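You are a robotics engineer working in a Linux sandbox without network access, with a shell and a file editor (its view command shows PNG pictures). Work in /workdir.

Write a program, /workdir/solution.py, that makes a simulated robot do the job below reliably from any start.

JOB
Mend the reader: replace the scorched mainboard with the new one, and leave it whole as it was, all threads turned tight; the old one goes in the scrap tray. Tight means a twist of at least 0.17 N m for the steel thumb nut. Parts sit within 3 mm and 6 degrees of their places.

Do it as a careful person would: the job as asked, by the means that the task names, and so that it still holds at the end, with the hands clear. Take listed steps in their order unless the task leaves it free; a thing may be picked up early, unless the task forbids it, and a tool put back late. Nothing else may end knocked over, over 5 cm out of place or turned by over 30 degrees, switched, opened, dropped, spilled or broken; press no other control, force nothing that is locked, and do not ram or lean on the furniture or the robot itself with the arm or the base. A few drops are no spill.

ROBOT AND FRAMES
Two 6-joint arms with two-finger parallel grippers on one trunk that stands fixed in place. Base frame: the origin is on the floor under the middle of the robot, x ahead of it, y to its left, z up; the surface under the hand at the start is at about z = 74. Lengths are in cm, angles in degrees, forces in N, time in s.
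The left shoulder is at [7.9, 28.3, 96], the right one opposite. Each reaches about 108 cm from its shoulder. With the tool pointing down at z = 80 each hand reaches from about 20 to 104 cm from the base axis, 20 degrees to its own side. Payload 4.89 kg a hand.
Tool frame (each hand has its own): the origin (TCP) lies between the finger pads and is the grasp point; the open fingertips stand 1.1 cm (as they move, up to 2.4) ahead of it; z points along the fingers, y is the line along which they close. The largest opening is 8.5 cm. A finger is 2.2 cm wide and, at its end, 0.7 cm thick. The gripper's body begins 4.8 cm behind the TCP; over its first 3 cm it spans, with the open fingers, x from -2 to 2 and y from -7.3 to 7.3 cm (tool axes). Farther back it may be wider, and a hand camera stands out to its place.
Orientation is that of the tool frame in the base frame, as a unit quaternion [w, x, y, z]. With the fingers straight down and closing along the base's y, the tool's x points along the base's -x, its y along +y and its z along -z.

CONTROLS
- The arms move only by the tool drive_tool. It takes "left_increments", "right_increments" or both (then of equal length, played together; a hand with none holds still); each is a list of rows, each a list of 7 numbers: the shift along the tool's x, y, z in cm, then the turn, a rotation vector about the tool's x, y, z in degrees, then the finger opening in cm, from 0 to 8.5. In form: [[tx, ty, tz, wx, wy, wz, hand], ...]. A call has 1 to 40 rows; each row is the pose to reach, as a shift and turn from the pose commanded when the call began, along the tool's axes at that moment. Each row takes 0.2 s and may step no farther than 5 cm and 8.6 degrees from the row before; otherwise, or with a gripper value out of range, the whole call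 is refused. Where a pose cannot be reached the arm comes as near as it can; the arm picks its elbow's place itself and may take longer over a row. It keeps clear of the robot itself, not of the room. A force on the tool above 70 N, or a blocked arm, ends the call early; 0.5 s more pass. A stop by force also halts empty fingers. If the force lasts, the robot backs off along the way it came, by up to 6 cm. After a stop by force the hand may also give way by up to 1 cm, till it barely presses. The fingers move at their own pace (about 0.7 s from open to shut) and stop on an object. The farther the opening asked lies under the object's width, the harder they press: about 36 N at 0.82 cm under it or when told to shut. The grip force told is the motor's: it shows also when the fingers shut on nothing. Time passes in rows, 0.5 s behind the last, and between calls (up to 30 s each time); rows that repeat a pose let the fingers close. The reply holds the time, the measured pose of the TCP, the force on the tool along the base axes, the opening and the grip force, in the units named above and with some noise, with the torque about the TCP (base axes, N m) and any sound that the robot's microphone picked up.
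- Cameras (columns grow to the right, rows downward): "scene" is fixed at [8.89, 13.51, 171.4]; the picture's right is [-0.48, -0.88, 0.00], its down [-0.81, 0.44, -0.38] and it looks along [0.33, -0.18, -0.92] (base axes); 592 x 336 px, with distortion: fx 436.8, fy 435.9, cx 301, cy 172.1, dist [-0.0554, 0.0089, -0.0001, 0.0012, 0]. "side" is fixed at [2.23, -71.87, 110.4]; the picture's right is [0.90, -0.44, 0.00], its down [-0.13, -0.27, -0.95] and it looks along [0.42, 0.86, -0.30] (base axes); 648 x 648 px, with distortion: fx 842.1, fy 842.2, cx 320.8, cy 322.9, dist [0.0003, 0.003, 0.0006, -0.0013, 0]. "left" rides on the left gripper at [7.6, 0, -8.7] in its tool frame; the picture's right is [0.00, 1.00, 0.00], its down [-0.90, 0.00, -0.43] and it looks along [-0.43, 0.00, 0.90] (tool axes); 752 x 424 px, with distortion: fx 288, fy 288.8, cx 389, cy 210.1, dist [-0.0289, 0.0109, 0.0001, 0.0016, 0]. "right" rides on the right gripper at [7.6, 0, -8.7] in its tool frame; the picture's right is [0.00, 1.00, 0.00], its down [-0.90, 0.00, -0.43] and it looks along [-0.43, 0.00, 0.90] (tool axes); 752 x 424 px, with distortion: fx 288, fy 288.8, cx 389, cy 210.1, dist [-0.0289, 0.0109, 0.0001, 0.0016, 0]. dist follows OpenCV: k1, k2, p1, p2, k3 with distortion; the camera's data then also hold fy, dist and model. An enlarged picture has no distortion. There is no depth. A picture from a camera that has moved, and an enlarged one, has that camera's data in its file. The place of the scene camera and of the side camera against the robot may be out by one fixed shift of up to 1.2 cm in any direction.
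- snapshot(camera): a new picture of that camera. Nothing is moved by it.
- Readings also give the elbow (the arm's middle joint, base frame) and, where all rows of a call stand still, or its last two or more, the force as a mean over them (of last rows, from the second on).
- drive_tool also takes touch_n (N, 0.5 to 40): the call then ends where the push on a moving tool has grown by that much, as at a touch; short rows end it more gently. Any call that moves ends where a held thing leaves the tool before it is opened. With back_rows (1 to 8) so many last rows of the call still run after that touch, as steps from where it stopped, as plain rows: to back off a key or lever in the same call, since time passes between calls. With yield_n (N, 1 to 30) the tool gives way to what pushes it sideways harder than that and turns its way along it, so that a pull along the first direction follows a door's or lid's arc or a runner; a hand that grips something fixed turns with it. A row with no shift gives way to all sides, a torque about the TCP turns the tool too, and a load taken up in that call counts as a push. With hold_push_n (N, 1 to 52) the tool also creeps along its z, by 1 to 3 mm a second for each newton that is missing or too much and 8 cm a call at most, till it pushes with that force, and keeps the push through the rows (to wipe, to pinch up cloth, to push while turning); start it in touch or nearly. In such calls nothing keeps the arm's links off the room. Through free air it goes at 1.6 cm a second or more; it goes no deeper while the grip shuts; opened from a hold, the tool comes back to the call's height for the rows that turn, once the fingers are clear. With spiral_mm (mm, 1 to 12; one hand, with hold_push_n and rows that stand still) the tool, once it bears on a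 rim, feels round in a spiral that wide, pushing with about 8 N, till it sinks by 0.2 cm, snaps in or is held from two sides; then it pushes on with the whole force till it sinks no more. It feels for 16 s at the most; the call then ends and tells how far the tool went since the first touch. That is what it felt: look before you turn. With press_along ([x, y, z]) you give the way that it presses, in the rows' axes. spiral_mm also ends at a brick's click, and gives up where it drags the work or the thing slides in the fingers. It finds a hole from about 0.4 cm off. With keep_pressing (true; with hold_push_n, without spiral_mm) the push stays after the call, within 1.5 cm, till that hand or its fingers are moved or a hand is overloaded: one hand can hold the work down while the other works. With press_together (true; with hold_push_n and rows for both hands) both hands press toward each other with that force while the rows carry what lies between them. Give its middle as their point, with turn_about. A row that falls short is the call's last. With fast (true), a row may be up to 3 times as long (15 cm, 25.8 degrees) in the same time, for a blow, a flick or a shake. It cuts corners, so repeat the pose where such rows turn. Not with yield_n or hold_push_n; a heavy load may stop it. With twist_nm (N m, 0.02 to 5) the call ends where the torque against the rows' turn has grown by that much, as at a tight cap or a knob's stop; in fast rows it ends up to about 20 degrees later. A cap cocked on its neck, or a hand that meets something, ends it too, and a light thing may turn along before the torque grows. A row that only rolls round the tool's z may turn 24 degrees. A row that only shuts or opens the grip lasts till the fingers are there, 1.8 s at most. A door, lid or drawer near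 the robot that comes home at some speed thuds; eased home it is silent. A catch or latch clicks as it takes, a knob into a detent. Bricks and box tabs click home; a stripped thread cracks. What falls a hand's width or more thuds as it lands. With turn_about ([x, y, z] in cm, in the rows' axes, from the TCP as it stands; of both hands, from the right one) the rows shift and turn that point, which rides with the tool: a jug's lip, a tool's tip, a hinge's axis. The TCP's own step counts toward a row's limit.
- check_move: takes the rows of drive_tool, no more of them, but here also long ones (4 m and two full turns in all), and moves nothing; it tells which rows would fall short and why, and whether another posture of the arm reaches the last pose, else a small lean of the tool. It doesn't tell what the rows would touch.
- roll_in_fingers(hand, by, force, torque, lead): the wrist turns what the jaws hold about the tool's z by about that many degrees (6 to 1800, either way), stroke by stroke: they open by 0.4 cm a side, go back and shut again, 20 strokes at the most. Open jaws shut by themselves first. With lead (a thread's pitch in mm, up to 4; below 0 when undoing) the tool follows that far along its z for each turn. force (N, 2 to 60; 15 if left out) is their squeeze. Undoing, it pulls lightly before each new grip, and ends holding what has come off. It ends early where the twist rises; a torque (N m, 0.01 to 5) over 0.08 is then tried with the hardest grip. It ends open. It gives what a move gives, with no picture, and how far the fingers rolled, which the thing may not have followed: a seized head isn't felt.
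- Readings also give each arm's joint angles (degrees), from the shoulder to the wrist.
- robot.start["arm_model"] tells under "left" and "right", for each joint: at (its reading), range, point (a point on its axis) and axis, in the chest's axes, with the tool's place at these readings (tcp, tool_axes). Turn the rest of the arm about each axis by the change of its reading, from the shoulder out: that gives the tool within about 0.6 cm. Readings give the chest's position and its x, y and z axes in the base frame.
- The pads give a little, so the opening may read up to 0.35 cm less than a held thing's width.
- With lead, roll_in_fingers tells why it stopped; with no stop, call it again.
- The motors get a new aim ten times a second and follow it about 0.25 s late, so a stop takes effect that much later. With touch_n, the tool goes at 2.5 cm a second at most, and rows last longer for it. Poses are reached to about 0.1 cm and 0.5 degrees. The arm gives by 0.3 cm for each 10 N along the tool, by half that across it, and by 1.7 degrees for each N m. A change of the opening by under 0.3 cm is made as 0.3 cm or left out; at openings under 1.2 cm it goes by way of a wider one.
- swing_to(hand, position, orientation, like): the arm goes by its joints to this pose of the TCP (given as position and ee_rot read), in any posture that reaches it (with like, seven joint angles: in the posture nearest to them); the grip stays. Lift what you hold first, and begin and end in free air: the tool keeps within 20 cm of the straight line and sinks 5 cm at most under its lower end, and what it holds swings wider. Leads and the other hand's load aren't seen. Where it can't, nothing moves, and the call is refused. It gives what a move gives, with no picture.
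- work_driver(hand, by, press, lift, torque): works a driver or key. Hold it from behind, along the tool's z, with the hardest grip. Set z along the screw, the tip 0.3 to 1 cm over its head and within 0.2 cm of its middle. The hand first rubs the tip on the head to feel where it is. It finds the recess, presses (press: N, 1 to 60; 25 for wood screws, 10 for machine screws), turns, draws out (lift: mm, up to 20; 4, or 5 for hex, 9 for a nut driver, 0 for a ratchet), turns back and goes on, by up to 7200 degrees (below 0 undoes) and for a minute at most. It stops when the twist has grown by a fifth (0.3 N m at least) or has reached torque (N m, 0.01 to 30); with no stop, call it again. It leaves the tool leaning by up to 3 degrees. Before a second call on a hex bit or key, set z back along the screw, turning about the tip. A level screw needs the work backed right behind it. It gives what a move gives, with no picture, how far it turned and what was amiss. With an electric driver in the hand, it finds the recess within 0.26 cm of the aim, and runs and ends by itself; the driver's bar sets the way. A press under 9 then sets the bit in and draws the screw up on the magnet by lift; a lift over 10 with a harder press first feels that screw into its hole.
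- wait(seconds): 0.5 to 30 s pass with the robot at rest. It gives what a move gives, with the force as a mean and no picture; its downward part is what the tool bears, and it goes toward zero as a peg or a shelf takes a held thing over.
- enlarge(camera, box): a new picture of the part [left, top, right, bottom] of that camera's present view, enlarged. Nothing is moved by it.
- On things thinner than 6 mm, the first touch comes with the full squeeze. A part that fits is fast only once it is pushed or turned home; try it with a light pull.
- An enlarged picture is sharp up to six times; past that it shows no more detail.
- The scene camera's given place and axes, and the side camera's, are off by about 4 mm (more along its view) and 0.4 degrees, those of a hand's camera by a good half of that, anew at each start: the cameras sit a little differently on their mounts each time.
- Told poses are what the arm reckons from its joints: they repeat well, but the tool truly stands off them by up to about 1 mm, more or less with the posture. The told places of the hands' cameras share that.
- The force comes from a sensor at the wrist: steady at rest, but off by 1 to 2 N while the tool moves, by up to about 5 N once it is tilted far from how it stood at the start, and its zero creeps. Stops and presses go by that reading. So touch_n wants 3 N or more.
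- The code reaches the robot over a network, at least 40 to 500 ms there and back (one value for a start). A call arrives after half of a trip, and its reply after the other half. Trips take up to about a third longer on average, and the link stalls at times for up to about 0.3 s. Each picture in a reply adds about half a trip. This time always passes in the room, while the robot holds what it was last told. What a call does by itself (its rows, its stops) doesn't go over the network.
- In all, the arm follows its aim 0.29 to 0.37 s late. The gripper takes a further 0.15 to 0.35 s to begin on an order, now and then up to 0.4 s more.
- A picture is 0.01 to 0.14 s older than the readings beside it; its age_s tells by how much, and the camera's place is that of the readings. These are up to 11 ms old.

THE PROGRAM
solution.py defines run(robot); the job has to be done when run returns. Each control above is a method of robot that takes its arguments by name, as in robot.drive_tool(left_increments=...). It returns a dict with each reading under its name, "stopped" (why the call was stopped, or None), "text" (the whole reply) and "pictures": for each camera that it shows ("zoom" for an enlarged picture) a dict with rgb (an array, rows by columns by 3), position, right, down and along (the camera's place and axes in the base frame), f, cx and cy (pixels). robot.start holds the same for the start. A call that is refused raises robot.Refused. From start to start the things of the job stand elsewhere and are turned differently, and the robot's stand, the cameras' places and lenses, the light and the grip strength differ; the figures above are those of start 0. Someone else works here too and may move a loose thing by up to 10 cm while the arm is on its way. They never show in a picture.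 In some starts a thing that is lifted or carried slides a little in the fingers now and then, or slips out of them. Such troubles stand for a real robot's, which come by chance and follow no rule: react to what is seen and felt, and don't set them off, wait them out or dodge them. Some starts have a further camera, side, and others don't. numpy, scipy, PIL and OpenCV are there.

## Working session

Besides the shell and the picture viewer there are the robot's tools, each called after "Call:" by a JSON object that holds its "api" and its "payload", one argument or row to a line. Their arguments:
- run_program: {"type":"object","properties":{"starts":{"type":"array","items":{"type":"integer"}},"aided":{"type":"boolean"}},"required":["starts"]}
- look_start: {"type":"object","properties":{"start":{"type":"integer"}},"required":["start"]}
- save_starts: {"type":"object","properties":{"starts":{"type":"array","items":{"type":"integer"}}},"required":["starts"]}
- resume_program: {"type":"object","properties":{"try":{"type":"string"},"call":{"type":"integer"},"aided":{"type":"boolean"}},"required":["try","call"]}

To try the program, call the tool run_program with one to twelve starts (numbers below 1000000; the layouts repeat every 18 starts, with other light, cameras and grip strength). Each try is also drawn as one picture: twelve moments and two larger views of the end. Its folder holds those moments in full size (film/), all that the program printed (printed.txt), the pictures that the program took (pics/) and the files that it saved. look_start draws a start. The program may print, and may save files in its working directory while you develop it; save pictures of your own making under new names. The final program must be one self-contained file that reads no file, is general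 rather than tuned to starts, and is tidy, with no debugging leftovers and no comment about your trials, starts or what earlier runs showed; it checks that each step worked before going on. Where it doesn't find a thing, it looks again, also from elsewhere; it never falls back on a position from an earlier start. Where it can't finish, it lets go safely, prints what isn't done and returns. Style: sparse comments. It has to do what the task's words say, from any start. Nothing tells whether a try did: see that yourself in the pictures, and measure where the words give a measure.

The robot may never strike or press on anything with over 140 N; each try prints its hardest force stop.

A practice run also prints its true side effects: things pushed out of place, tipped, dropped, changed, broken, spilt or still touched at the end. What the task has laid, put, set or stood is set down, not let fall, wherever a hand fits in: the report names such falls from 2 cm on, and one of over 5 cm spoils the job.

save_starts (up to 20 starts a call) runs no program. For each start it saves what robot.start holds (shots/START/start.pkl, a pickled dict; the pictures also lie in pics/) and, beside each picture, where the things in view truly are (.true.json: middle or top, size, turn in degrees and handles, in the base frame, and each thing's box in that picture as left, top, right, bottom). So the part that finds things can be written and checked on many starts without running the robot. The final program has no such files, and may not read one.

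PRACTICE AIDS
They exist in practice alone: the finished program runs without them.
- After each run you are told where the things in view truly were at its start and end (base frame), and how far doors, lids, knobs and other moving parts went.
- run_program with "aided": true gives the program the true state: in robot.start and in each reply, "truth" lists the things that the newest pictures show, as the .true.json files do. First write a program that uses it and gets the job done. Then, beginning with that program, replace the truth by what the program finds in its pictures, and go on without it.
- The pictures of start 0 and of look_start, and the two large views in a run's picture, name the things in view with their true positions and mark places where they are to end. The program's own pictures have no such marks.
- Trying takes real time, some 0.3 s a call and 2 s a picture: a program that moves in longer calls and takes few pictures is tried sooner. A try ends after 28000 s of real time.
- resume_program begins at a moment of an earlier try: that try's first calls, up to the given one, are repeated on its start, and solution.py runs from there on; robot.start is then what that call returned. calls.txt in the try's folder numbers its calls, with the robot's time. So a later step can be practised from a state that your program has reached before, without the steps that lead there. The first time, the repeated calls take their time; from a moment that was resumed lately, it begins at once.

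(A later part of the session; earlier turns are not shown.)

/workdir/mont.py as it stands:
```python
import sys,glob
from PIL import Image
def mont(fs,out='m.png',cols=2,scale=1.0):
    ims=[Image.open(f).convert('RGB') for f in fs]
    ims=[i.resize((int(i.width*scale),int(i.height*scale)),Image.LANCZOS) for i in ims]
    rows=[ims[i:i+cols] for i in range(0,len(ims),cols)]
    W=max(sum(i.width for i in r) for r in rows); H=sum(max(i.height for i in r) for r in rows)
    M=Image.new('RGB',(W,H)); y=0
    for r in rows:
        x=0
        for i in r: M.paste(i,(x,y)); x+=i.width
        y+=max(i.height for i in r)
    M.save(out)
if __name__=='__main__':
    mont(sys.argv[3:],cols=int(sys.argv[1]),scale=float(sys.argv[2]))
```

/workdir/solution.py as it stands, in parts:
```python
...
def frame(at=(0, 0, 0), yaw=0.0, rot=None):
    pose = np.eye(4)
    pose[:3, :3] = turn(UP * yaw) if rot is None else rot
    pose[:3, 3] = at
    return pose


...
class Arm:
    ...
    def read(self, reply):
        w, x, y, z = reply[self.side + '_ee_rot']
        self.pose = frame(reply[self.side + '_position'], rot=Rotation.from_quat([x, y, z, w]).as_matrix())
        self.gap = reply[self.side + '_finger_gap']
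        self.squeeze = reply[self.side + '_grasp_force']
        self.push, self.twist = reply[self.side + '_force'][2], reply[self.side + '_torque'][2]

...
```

```bash
cd /workdir/dev && cat p2_parts.py
```

```text
# ---------------------------------------------------------------- the parts (origin under the middle)

def within(hx, hy, cx=0.0, cy=0.0):
    return lambda x, y: (abs(x - cx) <= hx) & (abs(y - cy) <= hy)


def band(hx, hy, width):
    return lambda x, y: within(hx + width, hy + width)(x, y) & ~within(hx, hy)(x, y)


def disc(inner, outer):
    return lambda x, y: (np.hypot(x, y) >= inner) & (np.hypot(x, y) <= outer)


def oval(hx, hy, centre, count=28):
    angles = (np.arange(count) + 0.5) * 2 * np.pi / count
    unit = np.stack([np.cos(angles), np.sin(angles)], 1)
    return np.sign(unit) * abs(unit) ** 0.71 * (hx, hy) + centre


def basin(hx, hy, wall, floor, rim):
    walls = [((-hx, hy - wall, 0), (hx, hy, rim)), ((-hx, -hy, 0), (hx, wall - hy, rim)),
             ((hx - wall, -hy, 0), (hx, hy, rim)), ((-hx, -hy, 0), (wall - hx, hy, rim))]
    return walls + [((-hx, -hy, 0), (hx, hy, floor))]


class Shape:
    """size: half length, half width and height; face: the height at which its colour patches lie;
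    period: the turn after which it looks the same; screens: boxes of it that hide its own edges."""

    def __init__(self, size, face, edges=(), patches=(), period=180, grain=0.3, screens=(), boxes=None):
        self.size, self.face, self.edges, self.patches = size, face, edges, patches
        self.period, self.grain, self.screens = period, grain, screens
        self.slender = size[0] > 4 * size[1]
        self.boxes = boxes or [((-size[0], -size[1], 0.0), size)]
        self.corners = np.array([(x, y, z) for x, y in rectangle(*size[:2]) for z in (0.0, face)])
        self.radius = float(np.hypot(*size[:2]))

    def distance(self, pose, points):
        """How far points lie outside the footprint, seen from above."""
        outside = abs(apply(inverse(levelled(pose, 0)), points)[..., :2]) - self.size[:2]
        return np.linalg.norm(np.maximum(outside, 0), axis=-1)


STUDS = (-6.1, 6.1)
STUD_TOP = 5.4
STUD_BOXES = [((x - 0.45, -0.45, 2.7), (x + 0.45, 0.45, STUD_TOP + 0.1)) for x in STUDS]

COVER = Shape(
    (7.5, 5.5, 3.6), 2.0,
    [Edge(rectangle(7.5, 5.5), 2.0, YELLOW, wall=2.0, spacing=0.4),
     Edge(rectangle(2.4, 2.6), 3.39, -YELLOW, wall=1.39)]
    + [ring(r + side * 0.083, 3.63, BRIGHT * side, reach=0.12) for r in (0.556, 1.155, 1.754) for side in (-1, 1)],
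    [('yellow', 0.55, band(4.4, 3.4, 1.8)), ('yellow', -0.3, within(2, 2)), ('dark', 0.15, within(2, 2)),
     ('yellow', -0.4, band(7.7, 5.7, 1.2)), ('mat', 0.3, band(7.9, 5.9, 1.0))],
    180, 0.3, [((-2.3, -2.5, 2.0), (2.3, 2.5, 3.3))],
    [((-7.6, -5.6, -0.1), (7.6, 5.6, 2.0)), ((-2.4, -2.6, 2.0), (2.4, 2.6, 3.6))])

HOUSING = Shape(
    (7.5, 5.5, STUD_TOP), 2.0,
    [Edge(rectangle(7.5, 5.5), 1.92, WARM, wall=None),
     Edge(rectangle(7.1, 5.1), 1.97, -BRIGHT, reach=0.3, spacing=0.5, trim=0.4)],
    [('grey', 0.55, band(6.0, 4.0, 1.3)), ('mat', -0.4, within(7.3, 5.3)), ('mat', 0.45, band(7.8, 5.8, 1.2))],
    180, 0.3, STUD_BOXES, STUD_BOXES + basin(7.5, 5.5, 0.5, 0.4, 2.0))

BAR = Shape(
    (6.9, 1.3, 0.8), 0.8,
    [Edge([(6.9 * s, 1.3 * s), (-6.9 * s, 1.3 * s)], 0.8, BRIGHT, None, spacing=0.45, closed=False) for s in (-1, 1)]
    + [Edge([(6.9 * s, -1.3 * s), (6.9 * s, 1.3 * s)], 0.8, BRIGHT, None, spacing=0.1, closed=False) for s in (-1, 1)]
    + [ring(0.37, 0.8, -BRIGHT, (x, 0), 16, reach=0.3) for x in STUDS],
    [('white', 1.0, within(6.7, 1.1)), ('white', -0.8, band(7.1, 1.6, 1.0))],
    180, 0.2)

BAR_ON_EDGE = Shape(
    (6.9, 0.4, 2.6), 2.6,
    [Edge(rectangle(6.9, 0.4), 2.6, BRIGHT, wall=None, spacing=0.2)],
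    [('white', 1.0, within(6.7, 0.3)), ('white', -0.8, band(7.1, 0.6, 0.6))],
    180, 0.12)

SPEAKER = (-2.71, -0.86)
BOARD = Shape(
    (4.2, 2.8, 1.05), 0.4,
    [Edge(side, 0.39, GREEN, closed=False, trim=0.0, spacing=0.15)
     for side in ([(3.9, 2.81), (0.6, 2.81)], [(4.21, -2.5), (4.21, 2.5)],
                  [(-3.7, -2.81), (3.9, -2.81)], [(-4.21, 0.7), (-4.21, -2.3)])]
    + [Edge(oval(0.835, 1.335, SPEAKER), 0.92, BRIGHT, trim=0.0, spacing=9.0, reach=0.9)],
    [('green', 0.6, lambda x, y: within(2.4, 2.6, 1.7)(x, y) & ~within(2.2, 1.9, 0.9)(x, y)),
     ('green', 0.15, within(0.6, 1.1, *SPEAKER)), ('green', -0.5, band(4.4, 3.0, 0.8)),
     ('green', -0.15, within(1.4, 0.6, -2.7, 2.1)),
     ('dark', 0.3, lambda x, y: within(1.25, 1.8, *SPEAKER)(x, y) & ~within(0.85, 1.3, *SPEAKER)(x, y))],
    360, 0.2, [((-3.9, -2.5, 0.4), (-1.5, 0.8, 0.85)), ((-1.0, 1.45, 0.4), (0.2, 2.8, 1.05))])

NUT = Shape(
    (1.2, 1.2, 1.5), 1.5,
    [ring(1.2, 1.39, steely, count=48)],
    [('grey', 0.5, disc(0.45, 1.1)), ('steel', 0.5, disc(0.0, 1.1)), ('grey', -1.6, disc(1.6, 2.2)),
     ('hidden', -0.8, disc(1.6, 2.2))],
    1, 0.12)

TRAY = Shape(
    (8.0, 5.75, 2.6), 2.6,
    [Edge(rectangle(8.0, 5.75), 2.5, RED, wall=None, trim=1.2)],
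    [('red', 1.0, band(5.5, 3.6, 1.9)), ('red', -0.8, band(8.3, 6.0, 1.2))],
    180, 0.3, boxes=basin(8.0, 5.75, 0.7, 0.4, 2.6))

REST = Shape((5.0, 1.8, 1.4), 1.4)


def is_scorched(view, pose):
    classes = view.classes_at(apply(pose, plane_grid((1.0, 0.0), (1.2, 1.2), 0.15, 0.4)))
    return classes['green'].sum() < 0.3 * classes['seen'].sum()


def fallen_bar(view, guess):
    """The pose of a bar that lies anyhow or stands on its long edge, or None."""
    pose = lying_pose(view, BAR, guess, True)
    face = plane_grid((0, 0), (6.0, 1.1), 0.2, BAR.face)
    too_narrow = pose is not None and view.classes_at(apply(pose, face))['mat'].mean() > 0.2
    place, score = search(view, BAR_ON_EDGE, guess[:3, 3], 4, TABLE, 1)[0]
    standing = level_pose(view, BAR_ON_EDGE, place) if score > (0.6 if too_narrow else 0.82) else None
    return pose if standing is None else standing @ frame((0, 0.4, 1.3), rot=turn([90, 0, 0]))


NUT_MIDDLE = frame(UP)
NUT_BODY = ((1.2, 0.5, 1.5, 0.7), (0.75, 0.0, 0.5, 0.0))
NUT_RESTS = {0: 1.0, 44: 1.2, 90: 1.2, 180: 0.5}  # the tilts at which it can lie, and the height of its middle


def nut_sketch(pose, eye, points):
    """A sketch of the nut along the rays to the points; steel that mirrors the table hardly shows."""
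    start = apply(inverse(pose), eye)
    ray = apply(inverse(pose), points) - start
    ray /= np.linalg.norm(ray, axis=-1, keepdims=True)
    sketch, nearest = np.zeros(points.shape[:-1]), np.inf
    flat = (ray[..., :2] ** 2).sum(-1) + 1e-9
    closest = -(ray[..., :2] @ start[:2]) / flat
    for radius, low, high, knurl in NUT_BODY:
        half = np.sqrt(np.maximum(closest ** 2 - (start[:2] @ start[:2] - radius ** 2) / flat, 0))
        ends = np.sort([(z - start[2]) / (ray[..., 2] + 1e-9) for z in (low, high)], 0)
        depth = np.maximum(closest - half, ends[0])
        hit = (depth < np.minimum(closest + half, ends[1])) & (depth < nearest)
        x, y, _ = np.moveaxis(start + depth[..., None] * ray, -1, 0)
        side = depth > ends[0]
        normal = np.where(side[..., None], np.stack([x, y, 0 * x], -1) / radius, UP)
        rise = (ray - 2 * (ray * normal).sum(-1, keepdims=True) * normal) @ pose[2, :3]
        tone = np.where(side, 2 + knurl * np.sin(20 * np.arctan2(y, x)), 0.8 * radius)
        tone = tone * np.interp(rise, [-0.3, 0.1], [0.1, 1])
        sketch = np.where(hit, np.where(np.hypot(x, y) < 0.36, -1, tone), sketch)
        nearest = np.where(hit, depth, nearest)
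    return sketch


def edge_field(image, faint):
    """The direction of edges as a doubled angle, of about unit length where they are not faint."""
    gx, gy = np.gradient(cv2.GaussianBlur(np.float32(image), (0, 0), 1.0), axis=(0, 1))
    field = np.atleast_3d((gx + 1j * gy) ** 2).mean(-1)
    field /= abs(field) + faint ** 2
    return np.float32([field.real, field.imag])


def without_print(image):
    """Wipe out thin white lines on black, like the rings on the speaker."""
    wiped = cv2.morphologyEx(image, cv2.MORPH_OPEN, np.ones((7, 7), np.uint8))
    black = cv2.morphologyEx(np.uint8(wiped.mean(-1) < 60), cv2.MORPH_OPEN, np.ones((17, 17), np.uint8))
    return np.where(black[..., None], wiped, image)


def shows_collar(view, pose):
    angles = np.radians(np.arange(0, 360, 10))
    spokes = np.stack([np.cos(angles), np.sin(angles), 0 * angles], 1)[:, None] * np.arange(0.55, 0.95, 0.02)[:, None]
    pixels = view.project(apply(pose, spokes + UP * NUT.face)).astype(np.float32)
    grey = cv2.GaussianBlur(view.rgb.mean(-1), (0, 0), 1.0)
    light = cv2.remap(grey, pixels[..., 0], pixels[..., 1], cv2.INTER_LINEAR)
    return np.median(abs(light[:, 6:] + light[:, :-6] - 2 * light[:, 3:-3]).max(1)) > 0.14 * light.mean()


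def fallen_nut(views, foot):
    """The pose of a nut that lies anyhow near this point of its support, or None."""
    step, centre = 0.06, foot + UP
    grid, window = (plane_grid(centre[:2], half * step, step, centre[2]) for half in (70, 30))
    fields = [edge_field(without_print(view.colours_at(grid)), 2.0) * view.sees(grid) for view in views]
    found = {}
    for fall, height in NUT_RESTS.items():
        for yaw in range(0, 360 if fall % 180 else 1, 10):
            pose = frame(foot + UP * height, rot=turn(UP * yaw) @ turn([0, fall, 0])) @ inverse(NUT_MIDDLE)
            score = 0
            for view, field in zip(views, fields):
                model = edge_field(nut_sketch(pose, view.eye, window), 0.07)
                score += sum(cv2.filter2D(a, -1, b, borderType=cv2.BORDER_CONSTANT) for a, b in zip(field, model))
                score -= 0.35 * np.hypot(*model).sum()
            at = np.unravel_index(score.argmax(), score.shape)
            found[fall, yaw] = score[at] * step / len(views), shifted(pose, grid[at] - centre)
    fall, yaw = max(found, key=lambda key: found[key][0])
    if found[fall, yaw][0] < -1.0:
        return None
    if fall % 180 == 0:
        fall = 180 * shows_collar(views[-1], found[0, 0][1])
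    return found[fall, yaw][1]


# The leaflet leans on a stand; its origin is the middle of its foot, y points to the back.
SHEET = frame(rot=turn([63.0, 0, 0]))
SHEET_HALF, SHEET_HIGH, STAND_DEEP = 21.0, 29.7, 19.5
FAR_AWAY = frame((1000, 0, 0), -90)


def find_leaflet(views, table):
    """The pose at which paper lies inside the sheet's outline, within the table's, and the mat just outside it."""
    across, upward = np.linspace(-20, 20, 21), np.linspace(1.5, 20, 10)

    def border(margin):
        return [(u, -margin, 0) for u in across] + [(s * (SHEET_HALF + margin), v, 0) for s in (-1, 1) for v in upward]

    inside, outside = border(-0.7) + border(-2.5), border(0.7) + border(2.5)
    drawings = [(u, v, 0) for u in across for v in (3, 6, 9)]
    layers = []
    for view in views:
        classes = colour_classes(cv2.GaussianBlur(view.rgb, (0, 0), 1.0))
        hull = cv2.convexHull(view.project(table[view.sees(table)]).astype(np.int32))
        on_table = cv2.fillConvexPoly(np.zeros_like(classes['mat']), hull, 1)
        paper = np.minimum(classes['grey'] + classes['yellow'] + classes['dark'], 1)
        layers.append((view, paper * on_table, classes['mat'], classes['yellow'] * on_table))

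    def match(places, yaw, view, paper, mat, yellow):
        inner, outer, drawn = (np.float32(view.project(places + apply(frame(yaw=yaw) @ SHEET, points)))
                               for points in (inside, outside, drawings))
        paper, bare, mat, yellow = (cv2.remap(layer, pixels[..., 0], pixels[..., 1], cv2.INTER_LINEAR)
                                    for layer, pixels in ((paper, inner), (mat, inner), (mat, outer), (yellow, drawn)))
        return (paper * (0.3 + mat) - bare).mean(1) + yellow.mean(1)

    def best_of(centre, half, step, yaws):
        places = plane_grid(centre, half, step, TABLE).reshape(-1, 1, 3)
        scores = np.array([sum(match(places, yaw, *layer) for layer in layers) for yaw in yaws])
        i, j = np.unravel_index(scores.argmax(), scores.shape)
        return frame(places[j, 0], yaws[i])

    pose = best_of((78, 0), (42, 42), 2.0, np.arange(-150, -29, 6.0))
    return best_of(pose[:2, 3], 3.0, 0.3, heading(pose) + np.arange(-6, 6.1, 1.0))


def leaflet_distance(leaflet, points):
    local = apply(inverse(leaflet), points)
    before = apply(inverse(SHEET), local)[:, 2]
    outside = np.stack([abs(local[:, 0]) - SHEET_HALF, before, local[:, 1] - STAND_DEEP], 1)
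    above = local[:, 2] - SHEET_HIGH * SHEET[2, 1]
    return np.maximum(np.linalg.norm(np.maximum(outside, 0), axis=1) + np.minimum(outside.max(1), 0), above)


# ---------------------------------------------------------------- the bench

class Bench:
    """What is known to lie on the table, and where the table is bare."""

    def __init__(self, things):
        self.things, self.leaflet = things, FAR_AWAY
        self.cells = plane_grid((78, 4), (54, 56), 1.0, TABLE)
        self.free = np.zeros(self.cells.shape[:2], bool)
        self.outline = None

    def others(self, part=None):
        return [thing for thing in self.things if thing is not part and thing.pose is not None and not thing.holder]

    def ground(self, points, part, margin=0.0):
        """The height of whatever lies under each point, the part itself left out."""
        height = np.full(points.shape[:-1], TABLE)
        for other in self.others(part):
            local = apply(inverse(levelled(other.pose, 0)), points)[..., :2]
            for low, high in other.shape.boxes:
                over = ((local + margin > low[:2]) & (local - margin < high[:2])).all(-1)
                height = np.where(over, np.maximum(height, other.pose[2, 3] + high[2]), height)
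        return height

    def clear_height(self):
        """The height at which a hand passes over everything; a part gone astray may lie on top of others."""
        tops = [TABLE + 11.0 if thing.astray else thing.pose[2, 3] + thing.shape.size[2] for thing in self.others()]
        return max(tops + [TABLE + STUD_TOP]) + 0.7

    def screens(self, part=None):
        """What may hide a thing: the leaflet and, for a given part, all the others."""
        sheet = (-SHEET_HALF - 1, -1, -1), (SHEET_HALF + 1, SHEET_HIGH + 1, 0.1)
        others = [(other.pose, other.shape.boxes) for other in self.others(part)] if part else []
        return others + [(self.leaflet @ SHEET, [sheet])]

    def note_free_table(self, view):
        classes = view.classes_at(self.cells)
        seen = cv2.erode(classes['seen'], np.ones((3, 3), np.uint8)) > 0
        self.free = np.where(seen, classes['mat'] > 0.5, self.free)

    def lay_out(self, views):
        """Find the table's outline and the leaflet on it."""
        for view in views:
            self.note_free_table(view)
        solid = cv2.morphologyEx(self.free.astype(np.uint8), cv2.MORPH_OPEN, np.ones((5, 5), np.uint8))
        if not solid.any():
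            raise Trouble('the table was not seen')
        self.outline = cv2.convexHull(self.cells[solid > 0][:, :2].astype(np.float32))
        self.leaflet = find_leaflet(views, self.cells[np.outer(solid.any(1), solid.any(0))])

    def inland(self, point):
        """How far a point lies inside the table's edge."""
        return cv2.pointPolygonTest(self.outline, (float(point[0]), float(point[1])), True)

    def could_bear(self, part, pose):
        under = apply(pose, plane_grid((0, 0), part.shape.size[:2], 0.6, 0.0))
        return (self.inland(pose[:3, 3]) > -3 and leaflet_distance(self.leaflet, [pose[:3, 3]])[0] > 1.5
                and self.ground(under, part).max() > pose[2, 3] - 1.2)

    def is_other_nut(self, part, pose):
        nuts = [other for other in self.others(part) if other.shape is NUT]
        return part.shape is NUT and any(apart(nut.pose @ NUT_MIDDLE, pose @ NUT_MIDDLE) < 1.5 for nut in nuts)

    def way_out(self, part):
        """The level direction away from whatever stands close beside the part, or None."""
        middle, foot = part.middle, apply(part.pose, part.shape.corners)[:, 2].min()
        around = plane_grid(middle[:2], part.shape.radius + 2.5, 0.3, middle[2]).reshape(-1, 3)
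        near = part.shape.distance(frame(middle, heading(part.pose)), around) < 2.5
        taken = (self.ground(around, part) > max(foot, TABLE) + 0.6) | (leaflet_distance(self.leaflet, around) < 3)
        way = (middle - around[near & taken]).sum(0)
        return way / np.linalg.norm(way) if way.any() else None

    def elbow_room(self, part, yaw):
        """For each cell of the table, the room round the part if it lay there."""
        edge = cv2.distanceTransform(np.pad(self.free, 1).astype(np.uint8), cv2.DIST_L2, 5)[1:-1, 1:-1]
        inland = np.reshape([self.inland(cell) for cell in self.cells.reshape(-1, 3)], edge.shape)
        room = np.where(edge < 3, 0, np.minimum(edge + 5, inland + 1))
        for other in self.others(part):
            room = np.minimum(room, other.shape.distance(other.pose, self.cells))
            if other.spot is not None:
                room = np.minimum(room, other.shape.distance(other.spot, self.cells))
        around = plane_grid((0, 0), int(part.shape.radius) + 1, 1.0, 0)
        footprint = part.shape.distance(frame(yaw=yaw), around) < 0.5
        return cv2.erode(room.astype(np.float32), footprint.astype(np.uint8))
```

```bash
cd /workdir && cut -c1-200 runs/031_start360029/calls.txt | sed -n 50,110p; python mont.py 4 0.6 runs/031_start360029/pics/062_zoom.png runs/031_start360029/pics/064_zoom.png runs/031_start360029/pics/074_zoom.png runs/031_start360029/pics/077_zoom.png runs/031_start360029/pics/087_zoom.png runs/031_start360029/pics/089_zoom.png runs/031_start360029/pics/157_zoom.png runs/031_start360029/pics/160_zoom.png
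```

```text
50 151.0 s drive_tool
51 154.6 s drive_tool
52 155.5 s drive_tool
53 157.2 s drive_tool
54 158.1 s drive_tool
55 161.8 s drive_tool
56 162.0 s enlarge
57 167.7 s drive_tool
58 167.8 s enlarge
59 175.4 s drive_tool
60 181.2 s drive_tool
61 184.7 s drive_tool
62 185.7 s drive_tool
63 187.4 s drive_tool
64 188.3 s drive_tool
65 192.1 s drive_tool
66 192.2 s enlarge
67 198.3 s drive_tool
68 198.5 s enlarge
69 206.0 s drive_tool
70 211.6 s drive_tool
71 215.1 s drive_tool
72 216.1 s drive_tool
73 217.8 s drive_tool
74 218.7 s drive_tool
75 222.5 s drive_tool
76 222.6 s enlarge
77 228.3 s drive_tool
78 228.5 s enlarge
79 236.1 s drive_tool
80 241.7 s drive_tool
81 245.2 s drive_tool
82 246.2 s drive_tool
83 247.9 s drive_tool
84 248.8 s drive_tool
85 252.6 s drive_tool
86 252.7 s enlarge
87 258.8 s drive_tool
88 258.9 s enlarge
89 265.6 s drive_tool
90 271.4 s drive_tool
91 274.9 s drive_tool
92 275.8 s drive_tool
93 277.5 s drive_tool
94 278.5 s drive_tool
95 282.2 s drive_tool
96 282.3 s enlarge
97 288.4 s drive_tool
98 288.6 s enlarge
99 296.1 s drive_tool
100 301.9 s drive_tool
101 305.4 s drive_tool
102 306.3 s drive_tool
103 308.0 s drive_tool
104 308.9 s drive_tool
105 312.7 s drive_tool
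106 312.8 s enlarge
107 318.9 s drive_tool
108 319.0 s enlarge
109 325.7 s drive_tool
110 331.4 s drive_tool
```

View /workdir/m.png

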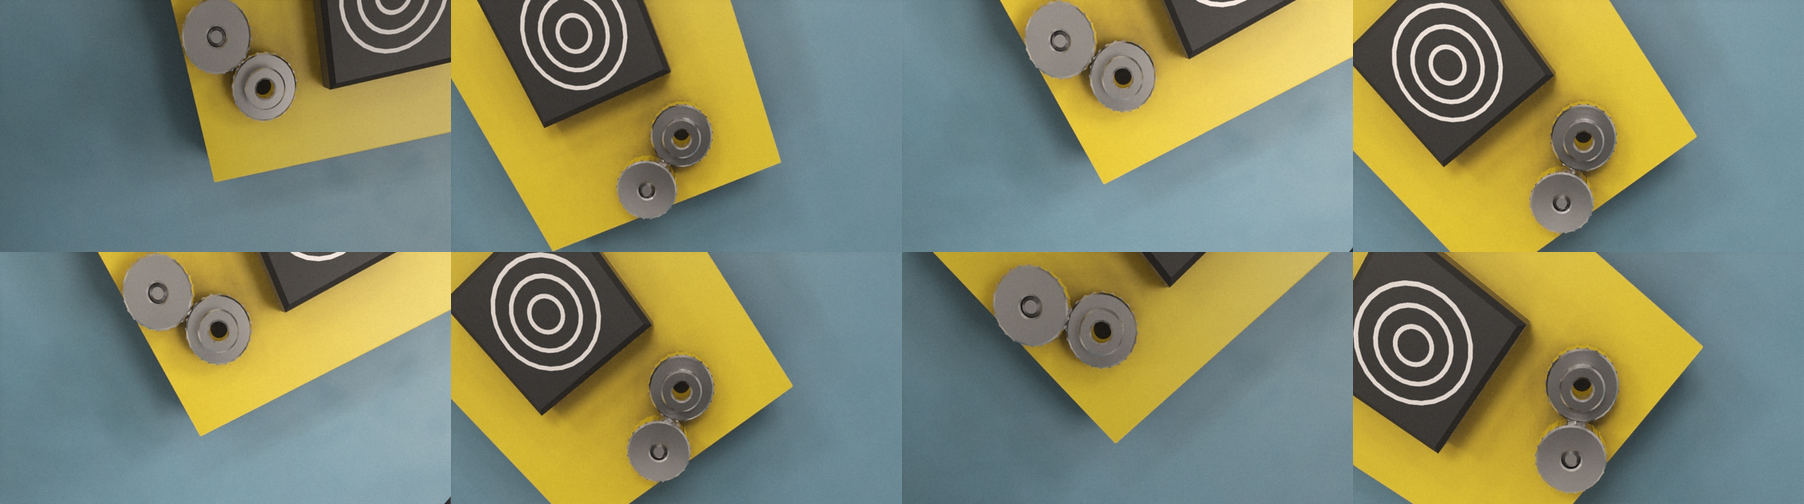

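```bash
cd /workdir/dev && cat build.py && cat p3_arm.py
```

```text
import sys
parts=''.join(open('/workdir/dev/%s.py'%n).read() for n in ('p0_head','p1_vision','p2_parts','p3_arm','p4_job'))
a=sys.argv[1:]
if a and a[0]=='final': open('/workdir/solution.py','w').write(parts)
else:
    o=dict(x.split('=') for x in a)
    res=(('/workdir/runs/'+o['run'],int(o['step'])) if 'run' in o else None)
    open('/workdir/solution.py','w').write(parts+'\nRESUME=%r\nSTOP=%s\nDROPS=%s\nDROPSTEPS=%s\nSEED=%s\nFORCE=%s\n'%(res,o.get('stop','None'),o.get('drops',0),o.get('dropsteps','range(11)'),o.get('seed',0),o.get('force',0))+open('/workdir/dev/dbg.py').read())


# ---------------------------------------------------------------- the arms

DOWN = np.diag([-1.0, 1.0, -1.0])
CAMERA = frame((7.6, 0, -8.7), rot=turn([0, -25.5, 0]) @ turn(UP * 90))
WRIST_LINK, WRIST_OFFSET, WRIST_BULK, HAND_LENGTH = 10.0, 13.4, 9.0, 24.2
REACH = 81.2
WRIST_RANGE = 165.0
FENCE, WALL = -51.0, 58.0
RESTS = (40.0, 40.0, 102.0), (42.0, -27.0, 102.0)
GIVE = 0.038  # cm for each newton along the tool


def fingertip(gap):
    """How far the fingertips stand ahead of the TCP."""
    return float(np.interp(gap, [2.4, 4, 5.6, 7, 8.5], [2.42, 2.28, 2.01, 1.67, 1.15]))


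def hand_boxes(gap):
    end, half = fingertip(gap), gap / 2
    boxes = [((-3.8, -4.5, -20), (3.8, 4.5, -5.9))]
    for x, inner, outer, back, front in ((1.25, half - 0.05, half + 1.6, end - 4, end + 0.08),
                                         (2.0, half + 0.1, half + 2.8, -6, end - 3.6),
                                         (2.0, half / 2 + 0.3, 7.5, -7, end - 5.2)):
        boxes += [((-x, inner, back), (x, outer, front)), ((-x, -outer, back), (x, -inner, front))]
    return boxes


def hand_points(width, opening):
    """Points of the hand that could meet something as it comes down open and shuts to the width."""
    end, half = fingertip(opening), opening / 2
    fingers = [(gap / 2 + y, fingertip(gap)) for gap in (width, opening) for y in (0, 0.7)] + [(half + 1.4, end - 2)]
    points = [(x, y, z) for y, z in fingers for x in np.linspace(-1.1, 1.1, 4)]
    knuckles = (half + 1, end - 3.6), (half + 2.8, end - 3.6), (7.3, end - 5.6)
    body = (3.8, -5.9), (-3.8, -5.9), (-4.2, -13), (7.9, -6.8), (10.2, -7.7)
    points += [(x, y, z) for y, z in knuckles for x in (-2, 0, 2)] + [(x, y, z) for x, z in body for y in (0, 3)]
    return np.vstack([points, np.multiply(points, [1, -1, 1])])


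def pointing_down(yaw, lean=0.0):
    return turn(UP * yaw) @ DOWN @ turn([0, lean, 0])


def tool_yaw(pose):
    return float(np.degrees(np.arctan2(-pose[0, 1], pose[1, 1])))


class Arm:
    def __init__(self, robot, side, bench):
        self.robot, self.side, self.bench = robot, side, bench
        self.sign = 1 if side == 'left' else -1
        self.shoulder = np.array([6.0, 42.0 * self.sign, 96.0])
        self.rest_at, self.other_at = RESTS[::self.sign]
        picture = robot.start['pictures'][side]
        self.gain = white_balance(picture['rgb'])
        self.lens = View(picture, self.gain)
        self.mount, self.calibrated = np.zeros(6), False
        self.load, self.hold = None, None
        self.read(robot.start)
        self.opening = self.free_opening = min(self.gap, 8.5)

    def read(self, reply):
        w, x, y, z = reply[self.side + '_ee_rot']
        self.pose = frame(reply[self.side + '_position'], rot=Rotation.from_quat([x, y, z, w]).as_matrix())
        self.gap = reply[self.side + '_finger_gap']
        self.squeeze = reply[self.side + '_grasp_force']
        self.push, self.twist = reply[self.side + '_force'][2], reply[self.side + '_torque'][2]

    def links(self, pose):
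        """The bearing of the arm's plane, the wrist's middle and the forearm's end."""
        wrist = pose[:3, 3] - HAND_LENGTH * pose[:3, 2]
        x, y, _ = wrist - self.shoulder
        bearing = np.arctan2(y, x) + self.sign * np.arcsin(min(WRIST_OFFSET / np.hypot(x, y), 1))
        normal = np.array([-np.sin(bearing), np.cos(bearing), 0])
        link = np.cross(pose[:3, 2], normal)
        end = wrist - WRIST_LINK * link / np.linalg.norm(link) + self.sign * WRIST_OFFSET * normal
        return float(np.degrees(bearing)), wrist, end

    def stretch(self, pose):
        return float(np.linalg.norm(self.links(pose)[2] - self.shoulder))

    def wrist_angle(self, pose):
        return wrap(tool_yaw(pose) - self.links(pose)[0])

    def with_wrist_at(self, pose, angle):
        return frame(pose[:3, 3], rot=turn(UP * (angle - self.wrist_angle(pose))) @ pose[:3, :3])

    def pulled_in(self, pose):
        inward = (self.shoulder - pose[:3, 3]) * [1, 1, 0]
        while self.stretch(pose) > REACH:
            pose = shifted(pose, 0.3 * inward / np.linalg.norm(inward))
        return pose

    def room(self, pose):
        """The least gap from the arm and its load to the leaflet, fence, wall or resting hand, or under its wrist."""
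        _, wrist, end = self.links(pose)
        balls = np.array([(0, -4.5, 0.5, 1.3), (0, 4.5, 0.5, 1.3), (0, -5.1, -4.5, 2.2), (0, 5.1, -4.5, 2.2),
                          (0, 0, -7, 4.2), (0, 0, -13, 4.2), (0, 0, -19, 4.2), (7.9, 0, -10, 3.2)])
        points = [apply(pose, balls[:, :3]), [wrist, (wrist + end) / 2, end, end + 0.15 * (self.shoulder - end)]]
        if self.load:
            points.append(apply(pose @ self.hold, self.load.shape.corners))
        points = np.vstack(points)
        radii = np.concatenate([balls[:, 3], [5.5, 5.5, 6.2, 4.5], np.zeros(len(points) - len(balls) - 4)])
        hand = np.linalg.norm(np.minimum(points - self.other_at, [np.inf, np.inf, 0]), axis=1) - 9
        leaflet = leaflet_distance(self.bench.leaflet, points)
        gaps = np.min([leaflet, points[:, 1] - FENCE, WALL - points[:, 1], hand], 0)
        return float(min((gaps - radii).min(), min(wrist[2], end[2]) - WRIST_BULK - TABLE - STUD_TOP))

    def lifted(self, pose):
        """The pose, raised till fingers and load pass over all that lies on the table."""
        points = [(x, y, 2.42) for x in (-1.1, 1.1) for y in (-3, 3)]
        if self.load:
            points += list(apply(self.hold, self.load.shape.corners))
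        return raised(pose, max(0.0, self.bench.clear_height() - apply(pose, points)[:, 2].min()))

    def grips(self, least, most):
        return self.squeeze > 5 and least - 0.45 < self.gap < most + 0.45

    def let_go(self):
        part, self.load = self.load, None
        part.pose, part.holder = self.pose @ self.hold, None

    def drive(self, rows, **options):
        """Play the rows; tell whether a touch or twist that was asked for ended them."""
        try:
            reply = self.robot.drive_tool(**{self.side + '_increments': rows}, **options)
        except self.robot.Refused as refusal:
            raise Trouble(f'a move was refused: {refusal}')
        self.read(reply)
        if self.load and self.squeeze < 5:
            part = self.load
            self.let_go()
            part.pose, part.astray = levelled(part.pose, self.bench.ground(part.pose[:3, 3], part)), True
            raise Trouble(f'the {part.name} slipped from the fingers')
        if reply['stopped'] and not options:
            raise Trouble(f'the {self.side} arm was stopped')
        if 'hold_push_n' in options and self.push > 2:
            self.follow([raised(self.pose, GIVE * self.push)])
        return bool(reply['stopped'])

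    def follow(self, poses, **options):
        while poses:
            rows = []
            for pose in poses[:40]:
                step = inverse(self.pose) @ pose
                turned = rotvec(step[:3, :3])
                if np.linalg.norm(turned) > 165:
                    break
                rows.append([*step[:3, 3].tolist(), *turned.tolist(), self.opening])
            if self.drive(rows, **options):
                return True
            poses = poses[len(rows):]
            if poses and np.linalg.norm(poses[0][:3, 3] - self.pose[:3, 3]) > 4.9:
                raise Trouble(f'the {self.side} arm fell short')
        return False

    def course(self, start, goal, step=None):
        """Poses along a straight line, rolling the way the wrist allows; eased unless a step is given."""
        roll = self.wrist_angle(goal) - self.wrist_angle(start) + self.links(goal)[0] - self.links(start)[0]
        lean = rotvec(turn(-UP * roll) @ goal[:3, :3] @ start[:3, :3].T)
        shift = goal[:3, 3] - start[:3, 3]
        rows = max(np.linalg.norm(shift) / (step or 2.7), (abs(roll) + np.linalg.norm(lean)) / 5.2)
        times = np.linspace(0, 1, int(np.ceil(rows)) + 2)[1:]
        if step is None:
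            times = times * times * (3 - 2 * times)
        at, rot = start[:3, 3], start[:3, :3]
        return [frame(at + t * shift, rot=turn(UP * roll * t) @ turn(lean * t) @ rot) for t in times]

    def before_leaflet(self, pose, gap):
        leaflet = self.bench.leaflet
        back = max(0, gap + (inverse(leaflet) @ pose)[1, 3])
        return self.pulled_in(shifted(pose, -back * leaflet[:3, 1]))

    def route(self, goal):
        """A path that rises clear and ends at the goal or over it, round the front of the leaflet if need be."""
        start, goal = self.lifted(self.pose), self.pulled_in(self.lifted(goal))
        wanted = min(3.0, self.room(start), self.room(goal)) - 0.2
        best, best_room = None, min(0.0, self.room(self.pose)) - 0.5
        for before in (None, 5, 9, 13, 17):
            stops = [self.pose, self.pulled_in(start), goal]
            if before:
                stops[2:2] = [self.before_leaflet(pose, before) for pose in stops[1:]]
            legs = [self.course(a, b) for a, b in zip(stops, stops[1:]) if not np.allclose(a, b)]
            path = [pose for leg in legs for pose in leg] + [goal]
            room = min(self.room(pose) for pose in path)
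            if room > best_room:
                best, best_room = path, room
            if room >= wanted:
                break
        return best

    def travel(self, goal):
        path = self.route(goal)
        if path is None:
            raise Trouble(f'the {self.side} arm has no free way')
        self.follow(path)
        if np.linalg.norm(path[-1][:3, 3] - self.pose[:3, 3]) > 1.0:
            raise Trouble(f'the {self.side} arm fell short')

    def align(self, goal):
        for _ in range(2):
            error = inverse(self.pose) @ goal
            if np.linalg.norm(error[:3, 3]) < 0.05 and np.linalg.norm(rotvec(error[:3, :3])) < 0.3:
                break
            self.follow(self.course(self.pose, goal, 0.6))

    def feel(self, goal, step, force):
        """Go slowly toward the goal; tell whether something was met."""
        return self.follow(self.course(self.pose, goal, step), touch_n=force)

    def press_options(self, force):
        return {'hold_push_n': force, 'press_along': (-UP @ self.pose[:3, :3]).tolist()}

    def set_fingers(self, opening):
        self.opening = opening
        self.drive([[0, 0, 0, 0, 0, 0, opening]])

    def roll(self, angle, step, advance=0.0, **options):
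        """Turn about the tool's axis, clockwise from above, going ahead by the advance."""
        count = min(40, max(1, int(np.ceil(abs(angle) / step))))
        rows = [[0, 0, advance * k / count, 0, 0, angle * k / count, self.opening] for k in range(1, count + 1)]
        return self.drive(rows, **options)

    def rest(self):
        pose = frame(self.rest_at, rot=DOWN)
        if not self.load and np.linalg.norm(self.pose[:3, 3] - self.rest_at) > 2:
            self.travel(pose)

    def viewpoint(self, shape, pose, rot):
        """A tool pose from which a part is seen whole, clear of the fingers and the load."""
        middle = apply(pose, UP * shape.face)
        tool = frame(middle + UP * (0 if self.load else 8), rot=rot)
        tool = self.lifted(tool)
        camera = tool @ CAMERA
        ray = camera[:3, :3] @ [0, -0.64, 1]
        near = camera[:3, 3] + ray * (middle[2] - camera[2, 3]) / ray[2]
        ahead = np.cross(rot[:, 1], -UP)
        extent = max(5.4, ((apply(pose, shape.corners) - middle) @ ahead).max())
        return shifted(tool, middle + extent * ahead - near)

    def go_and_see(self, shape, pose, rot):
        """Go where the part is seen well; a load stays over the table if it can."""
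        options = []
        for back, yaw in product((0, 3, 7), (0, 25, -25, 60, -60, 90, -90, 135, -135, 180)):
            ideal = self.viewpoint(shape, pose, turn(UP * yaw) @ rot)
            tool = self.pulled_in(shifted(ideal, -back * self.bench.leaflet[:3, 1]))
            if self.room(tool) > 1.5 and abs(self.wrist_angle(tool)) < WRIST_RANGE:
                off_table = self.load is not None and self.bench.inland(tool[:3, 3]) < 5
                options.append((abs(yaw) / 180 + apart(tool, ideal) / 3 + 3 * off_table, tool))
        for _, tool in sorted(options, key=lambda option: option[0]):
            if self.route(tool):
                self.travel(tool)
                return True
        return False

    def look(self, points=None, at_load=False):
        """A picture of the hand's camera, enlarged about the points if there are any."""
        if points is None:
            picture = self.robot.snapshot(camera=self.side)['pictures'][self.side]
            self.gain = white_balance(picture['rgb'], self.gain)
        else:
            size = self.lens.size
            pixels = np.clip(self.lens.project(points, self.pose @ CAMERA), 0, size)
            low, high = pixels.min(0) - 22, pixels.max(0) + 22
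            half = size * np.clip(((high - low) / size).max(), 0.22, 0.98) / 2
            middle = np.clip((low + high) / 2, half, size - half)
            box = [int(v) for v in (*(middle - half), *(middle + half))]
            picture = self.robot.enlarge(camera=self.side, box=box)['pictures']['zoom']
        view = View(picture, self.gain, self.mount)
        view.tool = view.told @ inverse(CAMERA)
        view.screens = [(view.tool, hand_boxes(self.gap)), *self.bench.screens()]
        if self.load and not at_load:
            view.screens.append((view.tool @ self.hold, self.load.shape.boxes))
        return view
```

```bash
cd /workdir && ls runs/031_start360029/film; cut -c1-200 runs/031_start360029/calls.txt | sed -n 1,52p | awk '{printf "%s | ", $0}'
```

```text
00_0s.png
01_8s.png
02_41s.png
03_62s.png
04_87s.png
05_118s.png
06_155s.png
07_192s.png
08_236s.png
09_282s.png
10_356s.png
11_408s.png
1 0.1 s snapshot | 2 4.9 s drive_tool | 3 7.4 s drive_tool | 4 7.5 s snapshot | 5 7.8 s snapshot | 6 8.0 s snapshot | 7 23.0 s drive_tool | 8 23.2 s enlarge | 9 29.3 s drive_tool | 10 29.4 s enlarge | 11 34.2 s drive_tool | 12 34.4 s enlarge | 13 36.4 s drive_tool | 14 36.5 s enlarge | 15 41.4 s drive_tool | 16 41.6 s enlarge | 17 42.2 s enlarge | 18 44.2 s drive_tool | 19 44.3 s enlarge | 20 47.0 s drive_tool | 21 50.6 s drive_tool | 22 54.1 s drive_tool | 23 55.0 s drive_tool | 24 58.6 s drive_tool | 25 62.1 s drive_tool | 26 68.2 s drive_tool | 27 71.8 s drive_tool | 28 77.6 s drive_tool | 29 81.2 s drive_tool | 30 87.4 s drive_tool | 31 90.9 s drive_tool | 32 97.1 s drive_tool | 33 100.6 s drive_tool | 34 106.6 s drive_tool | 35 110.1 s drive_tool | 36 111.5 s drive_tool | 37 117.7 s drive_tool | 38 121.2 s drive_tool | 39 123.1 s drive_tool | 40 124.6 s drive_tool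 | 41 127.0 s drive_tool | 42 128.1 s drive_tool | 43 129.7 s drive_tool | 44 130.6 s drive_tool | 45 132.4 s drive_tool | 46 132.5 s enlarge | 47 138.2 s drive_tool | 48 138.3 s enlarge | 49 145.4 s drive_tool | 50 151.0 s drive_tool | 51 154.6 s drive_tool | 52 155.5 s drive_tool | 
```

```bash
cd /workdir/dev && cat dbg.py && python build.py stop=2
```

```text
# ================================================================ DEBUG (not in the final build)
import pickle as _pk, time as _time, os as _os
_N = {'calls': 0, 'clock': 0.0, 'pic': 0}
_LOG = open('log.txt', 'w')
def _log(*a):
    print('[%4d %6.1f]' % (_N['calls'], _N['clock']), *a, file=_LOG, flush=True)
def _ps(p):
    return 'None' if p is None else '(%.2f %.2f %.2f y%.1f t%.1f)' % (*p[:3, 3], heading(p), tilt(p))
class _Robot:
    def __init__(s, r): s.r, s.start, s.Refused = r, r.start, r.Refused
    def __getattr__(s, n):
        f = getattr(s.r, n)
        def g(**k):
            out = f(**k); _N['calls'] += 1; _N['clock'] = out.get('clock', _N['clock']); _N['last'] = out
            return out
        return g
_drive = Arm.drive
def _d(self, rows, **o):
    try:
        return _drive(self, rows, **o)
    finally:
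        r = _N.get('last', {})
        extra = [l for l in r.get('text', '').split('\n') if not l.startswith(('left', 'right', 'chest', 'clock', 'stop'))]
        _log('   ', self.side[0], len(rows), {k: v for k, v in o.items() if k != 'press_along'} or '', self.pose[:3, 3].round(2), 'w%.0f t%.1f' % (self.wrist_angle(self.pose), 180 - tilt(self.pose)), 'gap', self.gap, self.squeeze,
             'F', r.get(self.side + '_force'), 'T', r.get(self.side + '_torque'), (r.get('stopped') or '')[:90], extra or '')
Arm.drive = _d
_refine = refine
def refine(views, shape, guess, freedom=LEVEL, reach=0.9):
    pose, share = _refine(views, shape, guess, freedom, reach)
    if not _N.get('quiet'): _log('      refine', 'level' if freedom is LEVEL else 'loose' if freedom is LOOSE else 'held', reach, _ps(pose), '%.2f' % share)
    _N['fit'] = (views[0], shape, pose)
    return pose, share
def _draw(tag, view, shape, pose):
    im = np.clip(view.rgb, 0, 255).astype('u1').copy()
    m = trace(view, shape, pose, 0.08)
    if shape is NUT and tilt(pose) > 1:
        cv2.arrowedLine(im, *[tuple(int(c) for c in p) for p in view.project(apply(pose, [UP, 3 * UP]))], (255, 0, 255), 2)
    elif len(m):
        for p, e, w, s in zip(view.project(apply(pose, m[:, :3])), misfit(view, m, pose), m[:, 8], m[:, 7]):
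            cv2.circle(im, (int(p[0] * 16), int(p[1] * 16)), 20, (0, 255, 0) if abs(e) < max(0.045, 1 / s) and w > 0.4 else (255, 0, 0), -1, cv2.LINE_AA, 4)
    cv2.imwrite('v%04d_%s.jpg' % (_N['calls'], tag), im[..., ::-1])
_look = Arm.look
def _l(self, points=None, at_load=False):
    v = _look(self, points, at_load)
    _N['view'] = v
    return v
Arm.look = _l
def _keep(tag, view, guess, mount):
    d = dict(view.__dict__); d['rgb'] = cv2.imencode('.jpg', np.clip(view.rgb, 0, 255).astype('u1'), [1, 97])[1]
    _pk.dump((d, guess), open('k%04d_%s.pkl' % (_N['calls'], tag), 'wb'))
def _wrapm(name, before=None, after=None):
    f = getattr(Job, name)
    def g(self, *a, **k):
        _log(name, *[getattr(x, 'name', getattr(x, 'side', '')) for x in a])
        if before: before(self, *a)
        try:
            out = f(self, *a, **k)
        except Trouble as t:
            _log('TROUBLE in', name, t)
            if name == 'gauge': _draw('gaugefail', *_N['fit'])
            raise
        if after: after(self, out, *a)
        return out
    setattr(Job, name, g)
def _am(self, out, arm, thing, guess, anyhow=False):
    _log('   ->', thing.name, _ps(out), 'from', _ps(guess), 'anyhow' * anyhow)
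    tag = thing.name.split()[-1] + 'A' * anyhow
    _draw(tag + ('' if out is not None else '_none'), _N['view'], thing.shape, out if out is not None else guess); _keep(tag, _N['view'], guess, arm.mount)
_wrapm('measure', after=_am)
def _bg(self, arm): _N['hold'] = arm.hold
def _ag(self, out, arm):
    d = inverse(_N['hold']) @ arm.hold
    _log('   -> hold change', d[:3, 3].round(2), rotvec(d[:3, :3]).round(1)); _draw('held', *_N['fit']); _keep('held' + arm.load.name.split()[-1], _N['view'], _N['view'].tool @ _N['hold'], arm.mount)
_wrapm('gauge', _bg, _ag)
_wrapm('calibrate', after=lambda s, o, arm, t: _log('   -> mount', arm.mount.round(3), _ps(t.pose)))
_wrapm('survey', after=lambda s, o: _log('   ->', 'leaflet', _ps(s.bench.leaflet), *[(t.name, _ps(t.pose)) for t in (s.cover, s.tray, s.new)]))
def _ar(s, o, p):
    _log('   ->', _ps(p.spot)); cv2.imwrite('free.png', cv2.resize(s.bench.free[::-1, ::-1].astype('u1') * 255, None, fx=4, fy=4, interpolation=0))
_wrapm('reserve_spot', after=_ar)
_wrapm('choose', after=lambda s, o, p, *a: _log('   ->', o[0].side, 'MAKESHIFT' * o[1].makeshift, o[1].tool[:3, 3].round(2), 'w%.0f t%.0f' % (o[0].wrist_angle(o[1].tool), 180 - tilt(o[1].tool)), 'width %.2f cost %.1f crowd %.1f sink %.2f stretch %.1f room %.1f' % (o[1].width, o[1].cost, s.crowding(p, o[1].tool, o[1].width), s.sinking(p, o[1].tool, o[1].width, 0.1), o[0].stretch(o[1].tool), o[0].room(o[1].tool))))
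_wrapm('insert', before=lambda s, arm, tool: _log('   -> tool', tool[:3, 3].round(2)))
for _n in ('find', 'reach_round', 'pick', 'drag', 'set_down', 'wiggle', 'unscrew', 'screw_down', 'turn_tight', 'lay_aside', 'withdraw', 'orient_boards', 'park', 'scrap', 'fit', 'fasten'):
    _wrapm(_n)
_search = search
def search(view, shape, centre, radius, z, count=3):
    out = _search(view, shape, centre, radius, z, count)
    _log('      search', radius, z, *['%s %.2f' % (_ps(p), s) for p, s in out])
    return out
def _state(job):
    return dict(things=[{k: v for k, v in t.__dict__.items() if k in ('pose', 'spot', 'seat', 'mount')} for t in job.bench.things],
                arms=[{k: v for k, v in a.__dict__.items() if k in ('mount', 'calibrated', 'gain', 'opening', 'free_opening')} for a in job.arms],
                leaflet=job.bench.leaflet, free=job.bench.free, outline=job.bench.outline, pictures=job.robot.start['pictures'])
_steps = Job.steps
_print = print
def print(*a, **k):
    if 'file' in k: return _print(*a, **k)
    _log('PRINT', *a)
    if 'slipped' in a[0] and DROPS: _N['slips'] = _N.get('slips', 0) + 1
    else: _print(*a)
_ARMED = {'rows': None, 'left': 0}
def _arm_drop(s, arm, part, goals):
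    _ARMED['rows'] = None
    if FORCE and part.astray and not _N.get('forced') and s.bench.way_out(part) is not None:
        _N['forced'] = True; part.misses = [np.eye(4)] * 3
    if _ARMED['left'] > 0 and not part.astray:
        _ARMED['left'] -= 1; _ARMED['rows'] = int(_N['rng'].integers(6, 50))
_wrapm('pick', before=_arm_drop)
_d0 = Arm.drive
def _dd(self, rows, **o):
    if self.load and _ARMED['rows'] is not None and not self.load.astray and 'hold_push_n' not in o:
        k = _ARMED['rows']; _ARMED['rows'] -= len(rows)
        if k < len(rows):
            _ARMED['rows'] = None; _log('DROP', self.load.name, k, 'of', len(rows))
            rows = [[*r[:6], self.gap + 0.4 if i >= k else r[6]] for i, r in enumerate(rows[:k + 2])]
            rows += [rows[-1]] * min(3, 40 - len(rows))
    return _d0(self, rows, **o)
Arm.drive = _dd
def _s(self):
    out = []
    for i, (name, f) in enumerate(_steps(self)):
        def g(i=i, name=name, f=f):
            if i:
                self.arms[0].read(self.robot.wait(seconds=0.5))
                _pk.dump(_state(self), open('state%d.pkl' % i, 'wb'))
            _log('=====', i, name)
            _ARMED.update(left=DROPS * (i in DROPSTEPS), rows=None)
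            f()
        out.append((name, g))
    if RESUME:
        st = _pk.load(open(RESUME[0] + '/state%d.pkl' % RESUME[1], 'rb'))
        for t, d in zip(self.bench.things, st['things']): t.__dict__.update(d)
        for a, d in zip(self.arms, st['arms']): a.__dict__.update(d)
        self.bench.leaflet, self.bench.free, self.bench.outline = st['leaflet'], st['free'], st['outline']
        out = out[RESUME[1]:]
    return out[:STOP]
Job.steps = _s
_run = run
def run(robot):
    r = _Robot(robot); _N['rng'] = np.random.default_rng(int(abs(robot.start['pictures']['scene']['position'][0]) * 1000) + SEED if not RESUME else SEED)
    if RESUME:
        r.start = dict(robot.start); r.start['pictures'] = _pk.load(open(RESUME[0] + '/state%d.pkl' % RESUME[1], 'rb'))['pictures']
    _run(r)
    print('slips', _N.get('slips'), 'calls', _N['calls'], 'clock', _N['clock'], 'cpu %.0f' % _time.process_time())
```

Call:
{"api": "run_program", "payload": {
  "starts": [360029]
}}

```text
start 360029: the program ran to its end; ended at 155 s after 56 calls; force stops 0; side effects: none; picture: runs/032_start360029/film.png
truly, at the start (base frame, cm): reader housing middle [77.8, 0.9, 76.7], turned -123.0 degrees; mainboard middle [98.6, -20.1, 75.9], turned -16.0 degrees; yellow cover middle [78.2, 1.5, 77.8], turned -123.0 degrees; steel thumb nut middle [81.4, 6.6, 78.8], turned -123.0 degrees; steel thumb nut middle [74.9, -3.7, 78.8], turned -123.0 degrees; scrap tray top [76.0, -20.3, 74.4], turned -90.0 degrees; scrap tray middle [76.0, -20.3, 75.3], turned -90.0 degrees; leaflet middle [103.4, 12.7, 87.3], turned -86.0 degrees
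truly, at the end (base frame, cm): reader housing middle [77.8, 0.9, 76.7], turned -123.0 degrees; mainboard middle [98.6, -20.1, 75.9], turned -16.0 degrees; yellow cover middle [78.1, 1.4, 77.8], turned -123.0 degrees; steel thumb nut middle [81.4, 6.6, 78.8], turned -122.0 degrees; steel thumb nut middle [84.0, 14.0, 74.7], turned -5.0 degrees; scrap tray top [76.0, -20.3, 74.4], turned -90.0 degrees; spray bottle middle [43.0, -68.0, 93.5], turned -110.0 degrees; scrap tray middle [76.0, -20.3, 75.3], turned -90.0 degrees
The reader is mended: new board in, both nuts tight, the old board in the scrap tray.
slips None calls 56 clock 154.8 cpu 13
```

```bash
cd /workdir/dev && python - <<'E'
s=open('dbg.py').read()
s=s.replace("        out = out[RESUME[1]:]\n","        out = out[RESUME[1]:]\n        if STRAY:\n            t = self.bench.things[STRAY[0]]; t.pose, t.mount, t.astray = frame(STRAY[1:]), None, True\n")
open('dbg.py','w').write(s)
s=open('build.py').read()
s=s.replace("FORCE=%s\\n'%(","FORCE=%s\\nSTRAY=%s\\n'%(").replace("o.get('force',0))","o.get('force',0),o.get('stray','None'))")
open('build.py','w').write(s)
E
python build.py run=032_start360029 step=1 stop=1 stray="(7,79,6.8,78)" && tail -c 300 ../solution.py; grep -n "^STRAY" ../solution.py
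```

```text
 if not RESUME else SEED)
    if RESUME:
        r.start = dict(robot.start); r.start['pictures'] = _pk.load(open(RESUME[0] + '/state%d.pkl' % RESUME[1], 'rb'))['pictures']
    _run(r)
    print('slips', _N.get('slips'), 'calls', _N['calls'], 'clock', _N['clock'], 'cpu %.0f' % _time.process_time())
1748:STRAY=(7,79,6.8,78)
```

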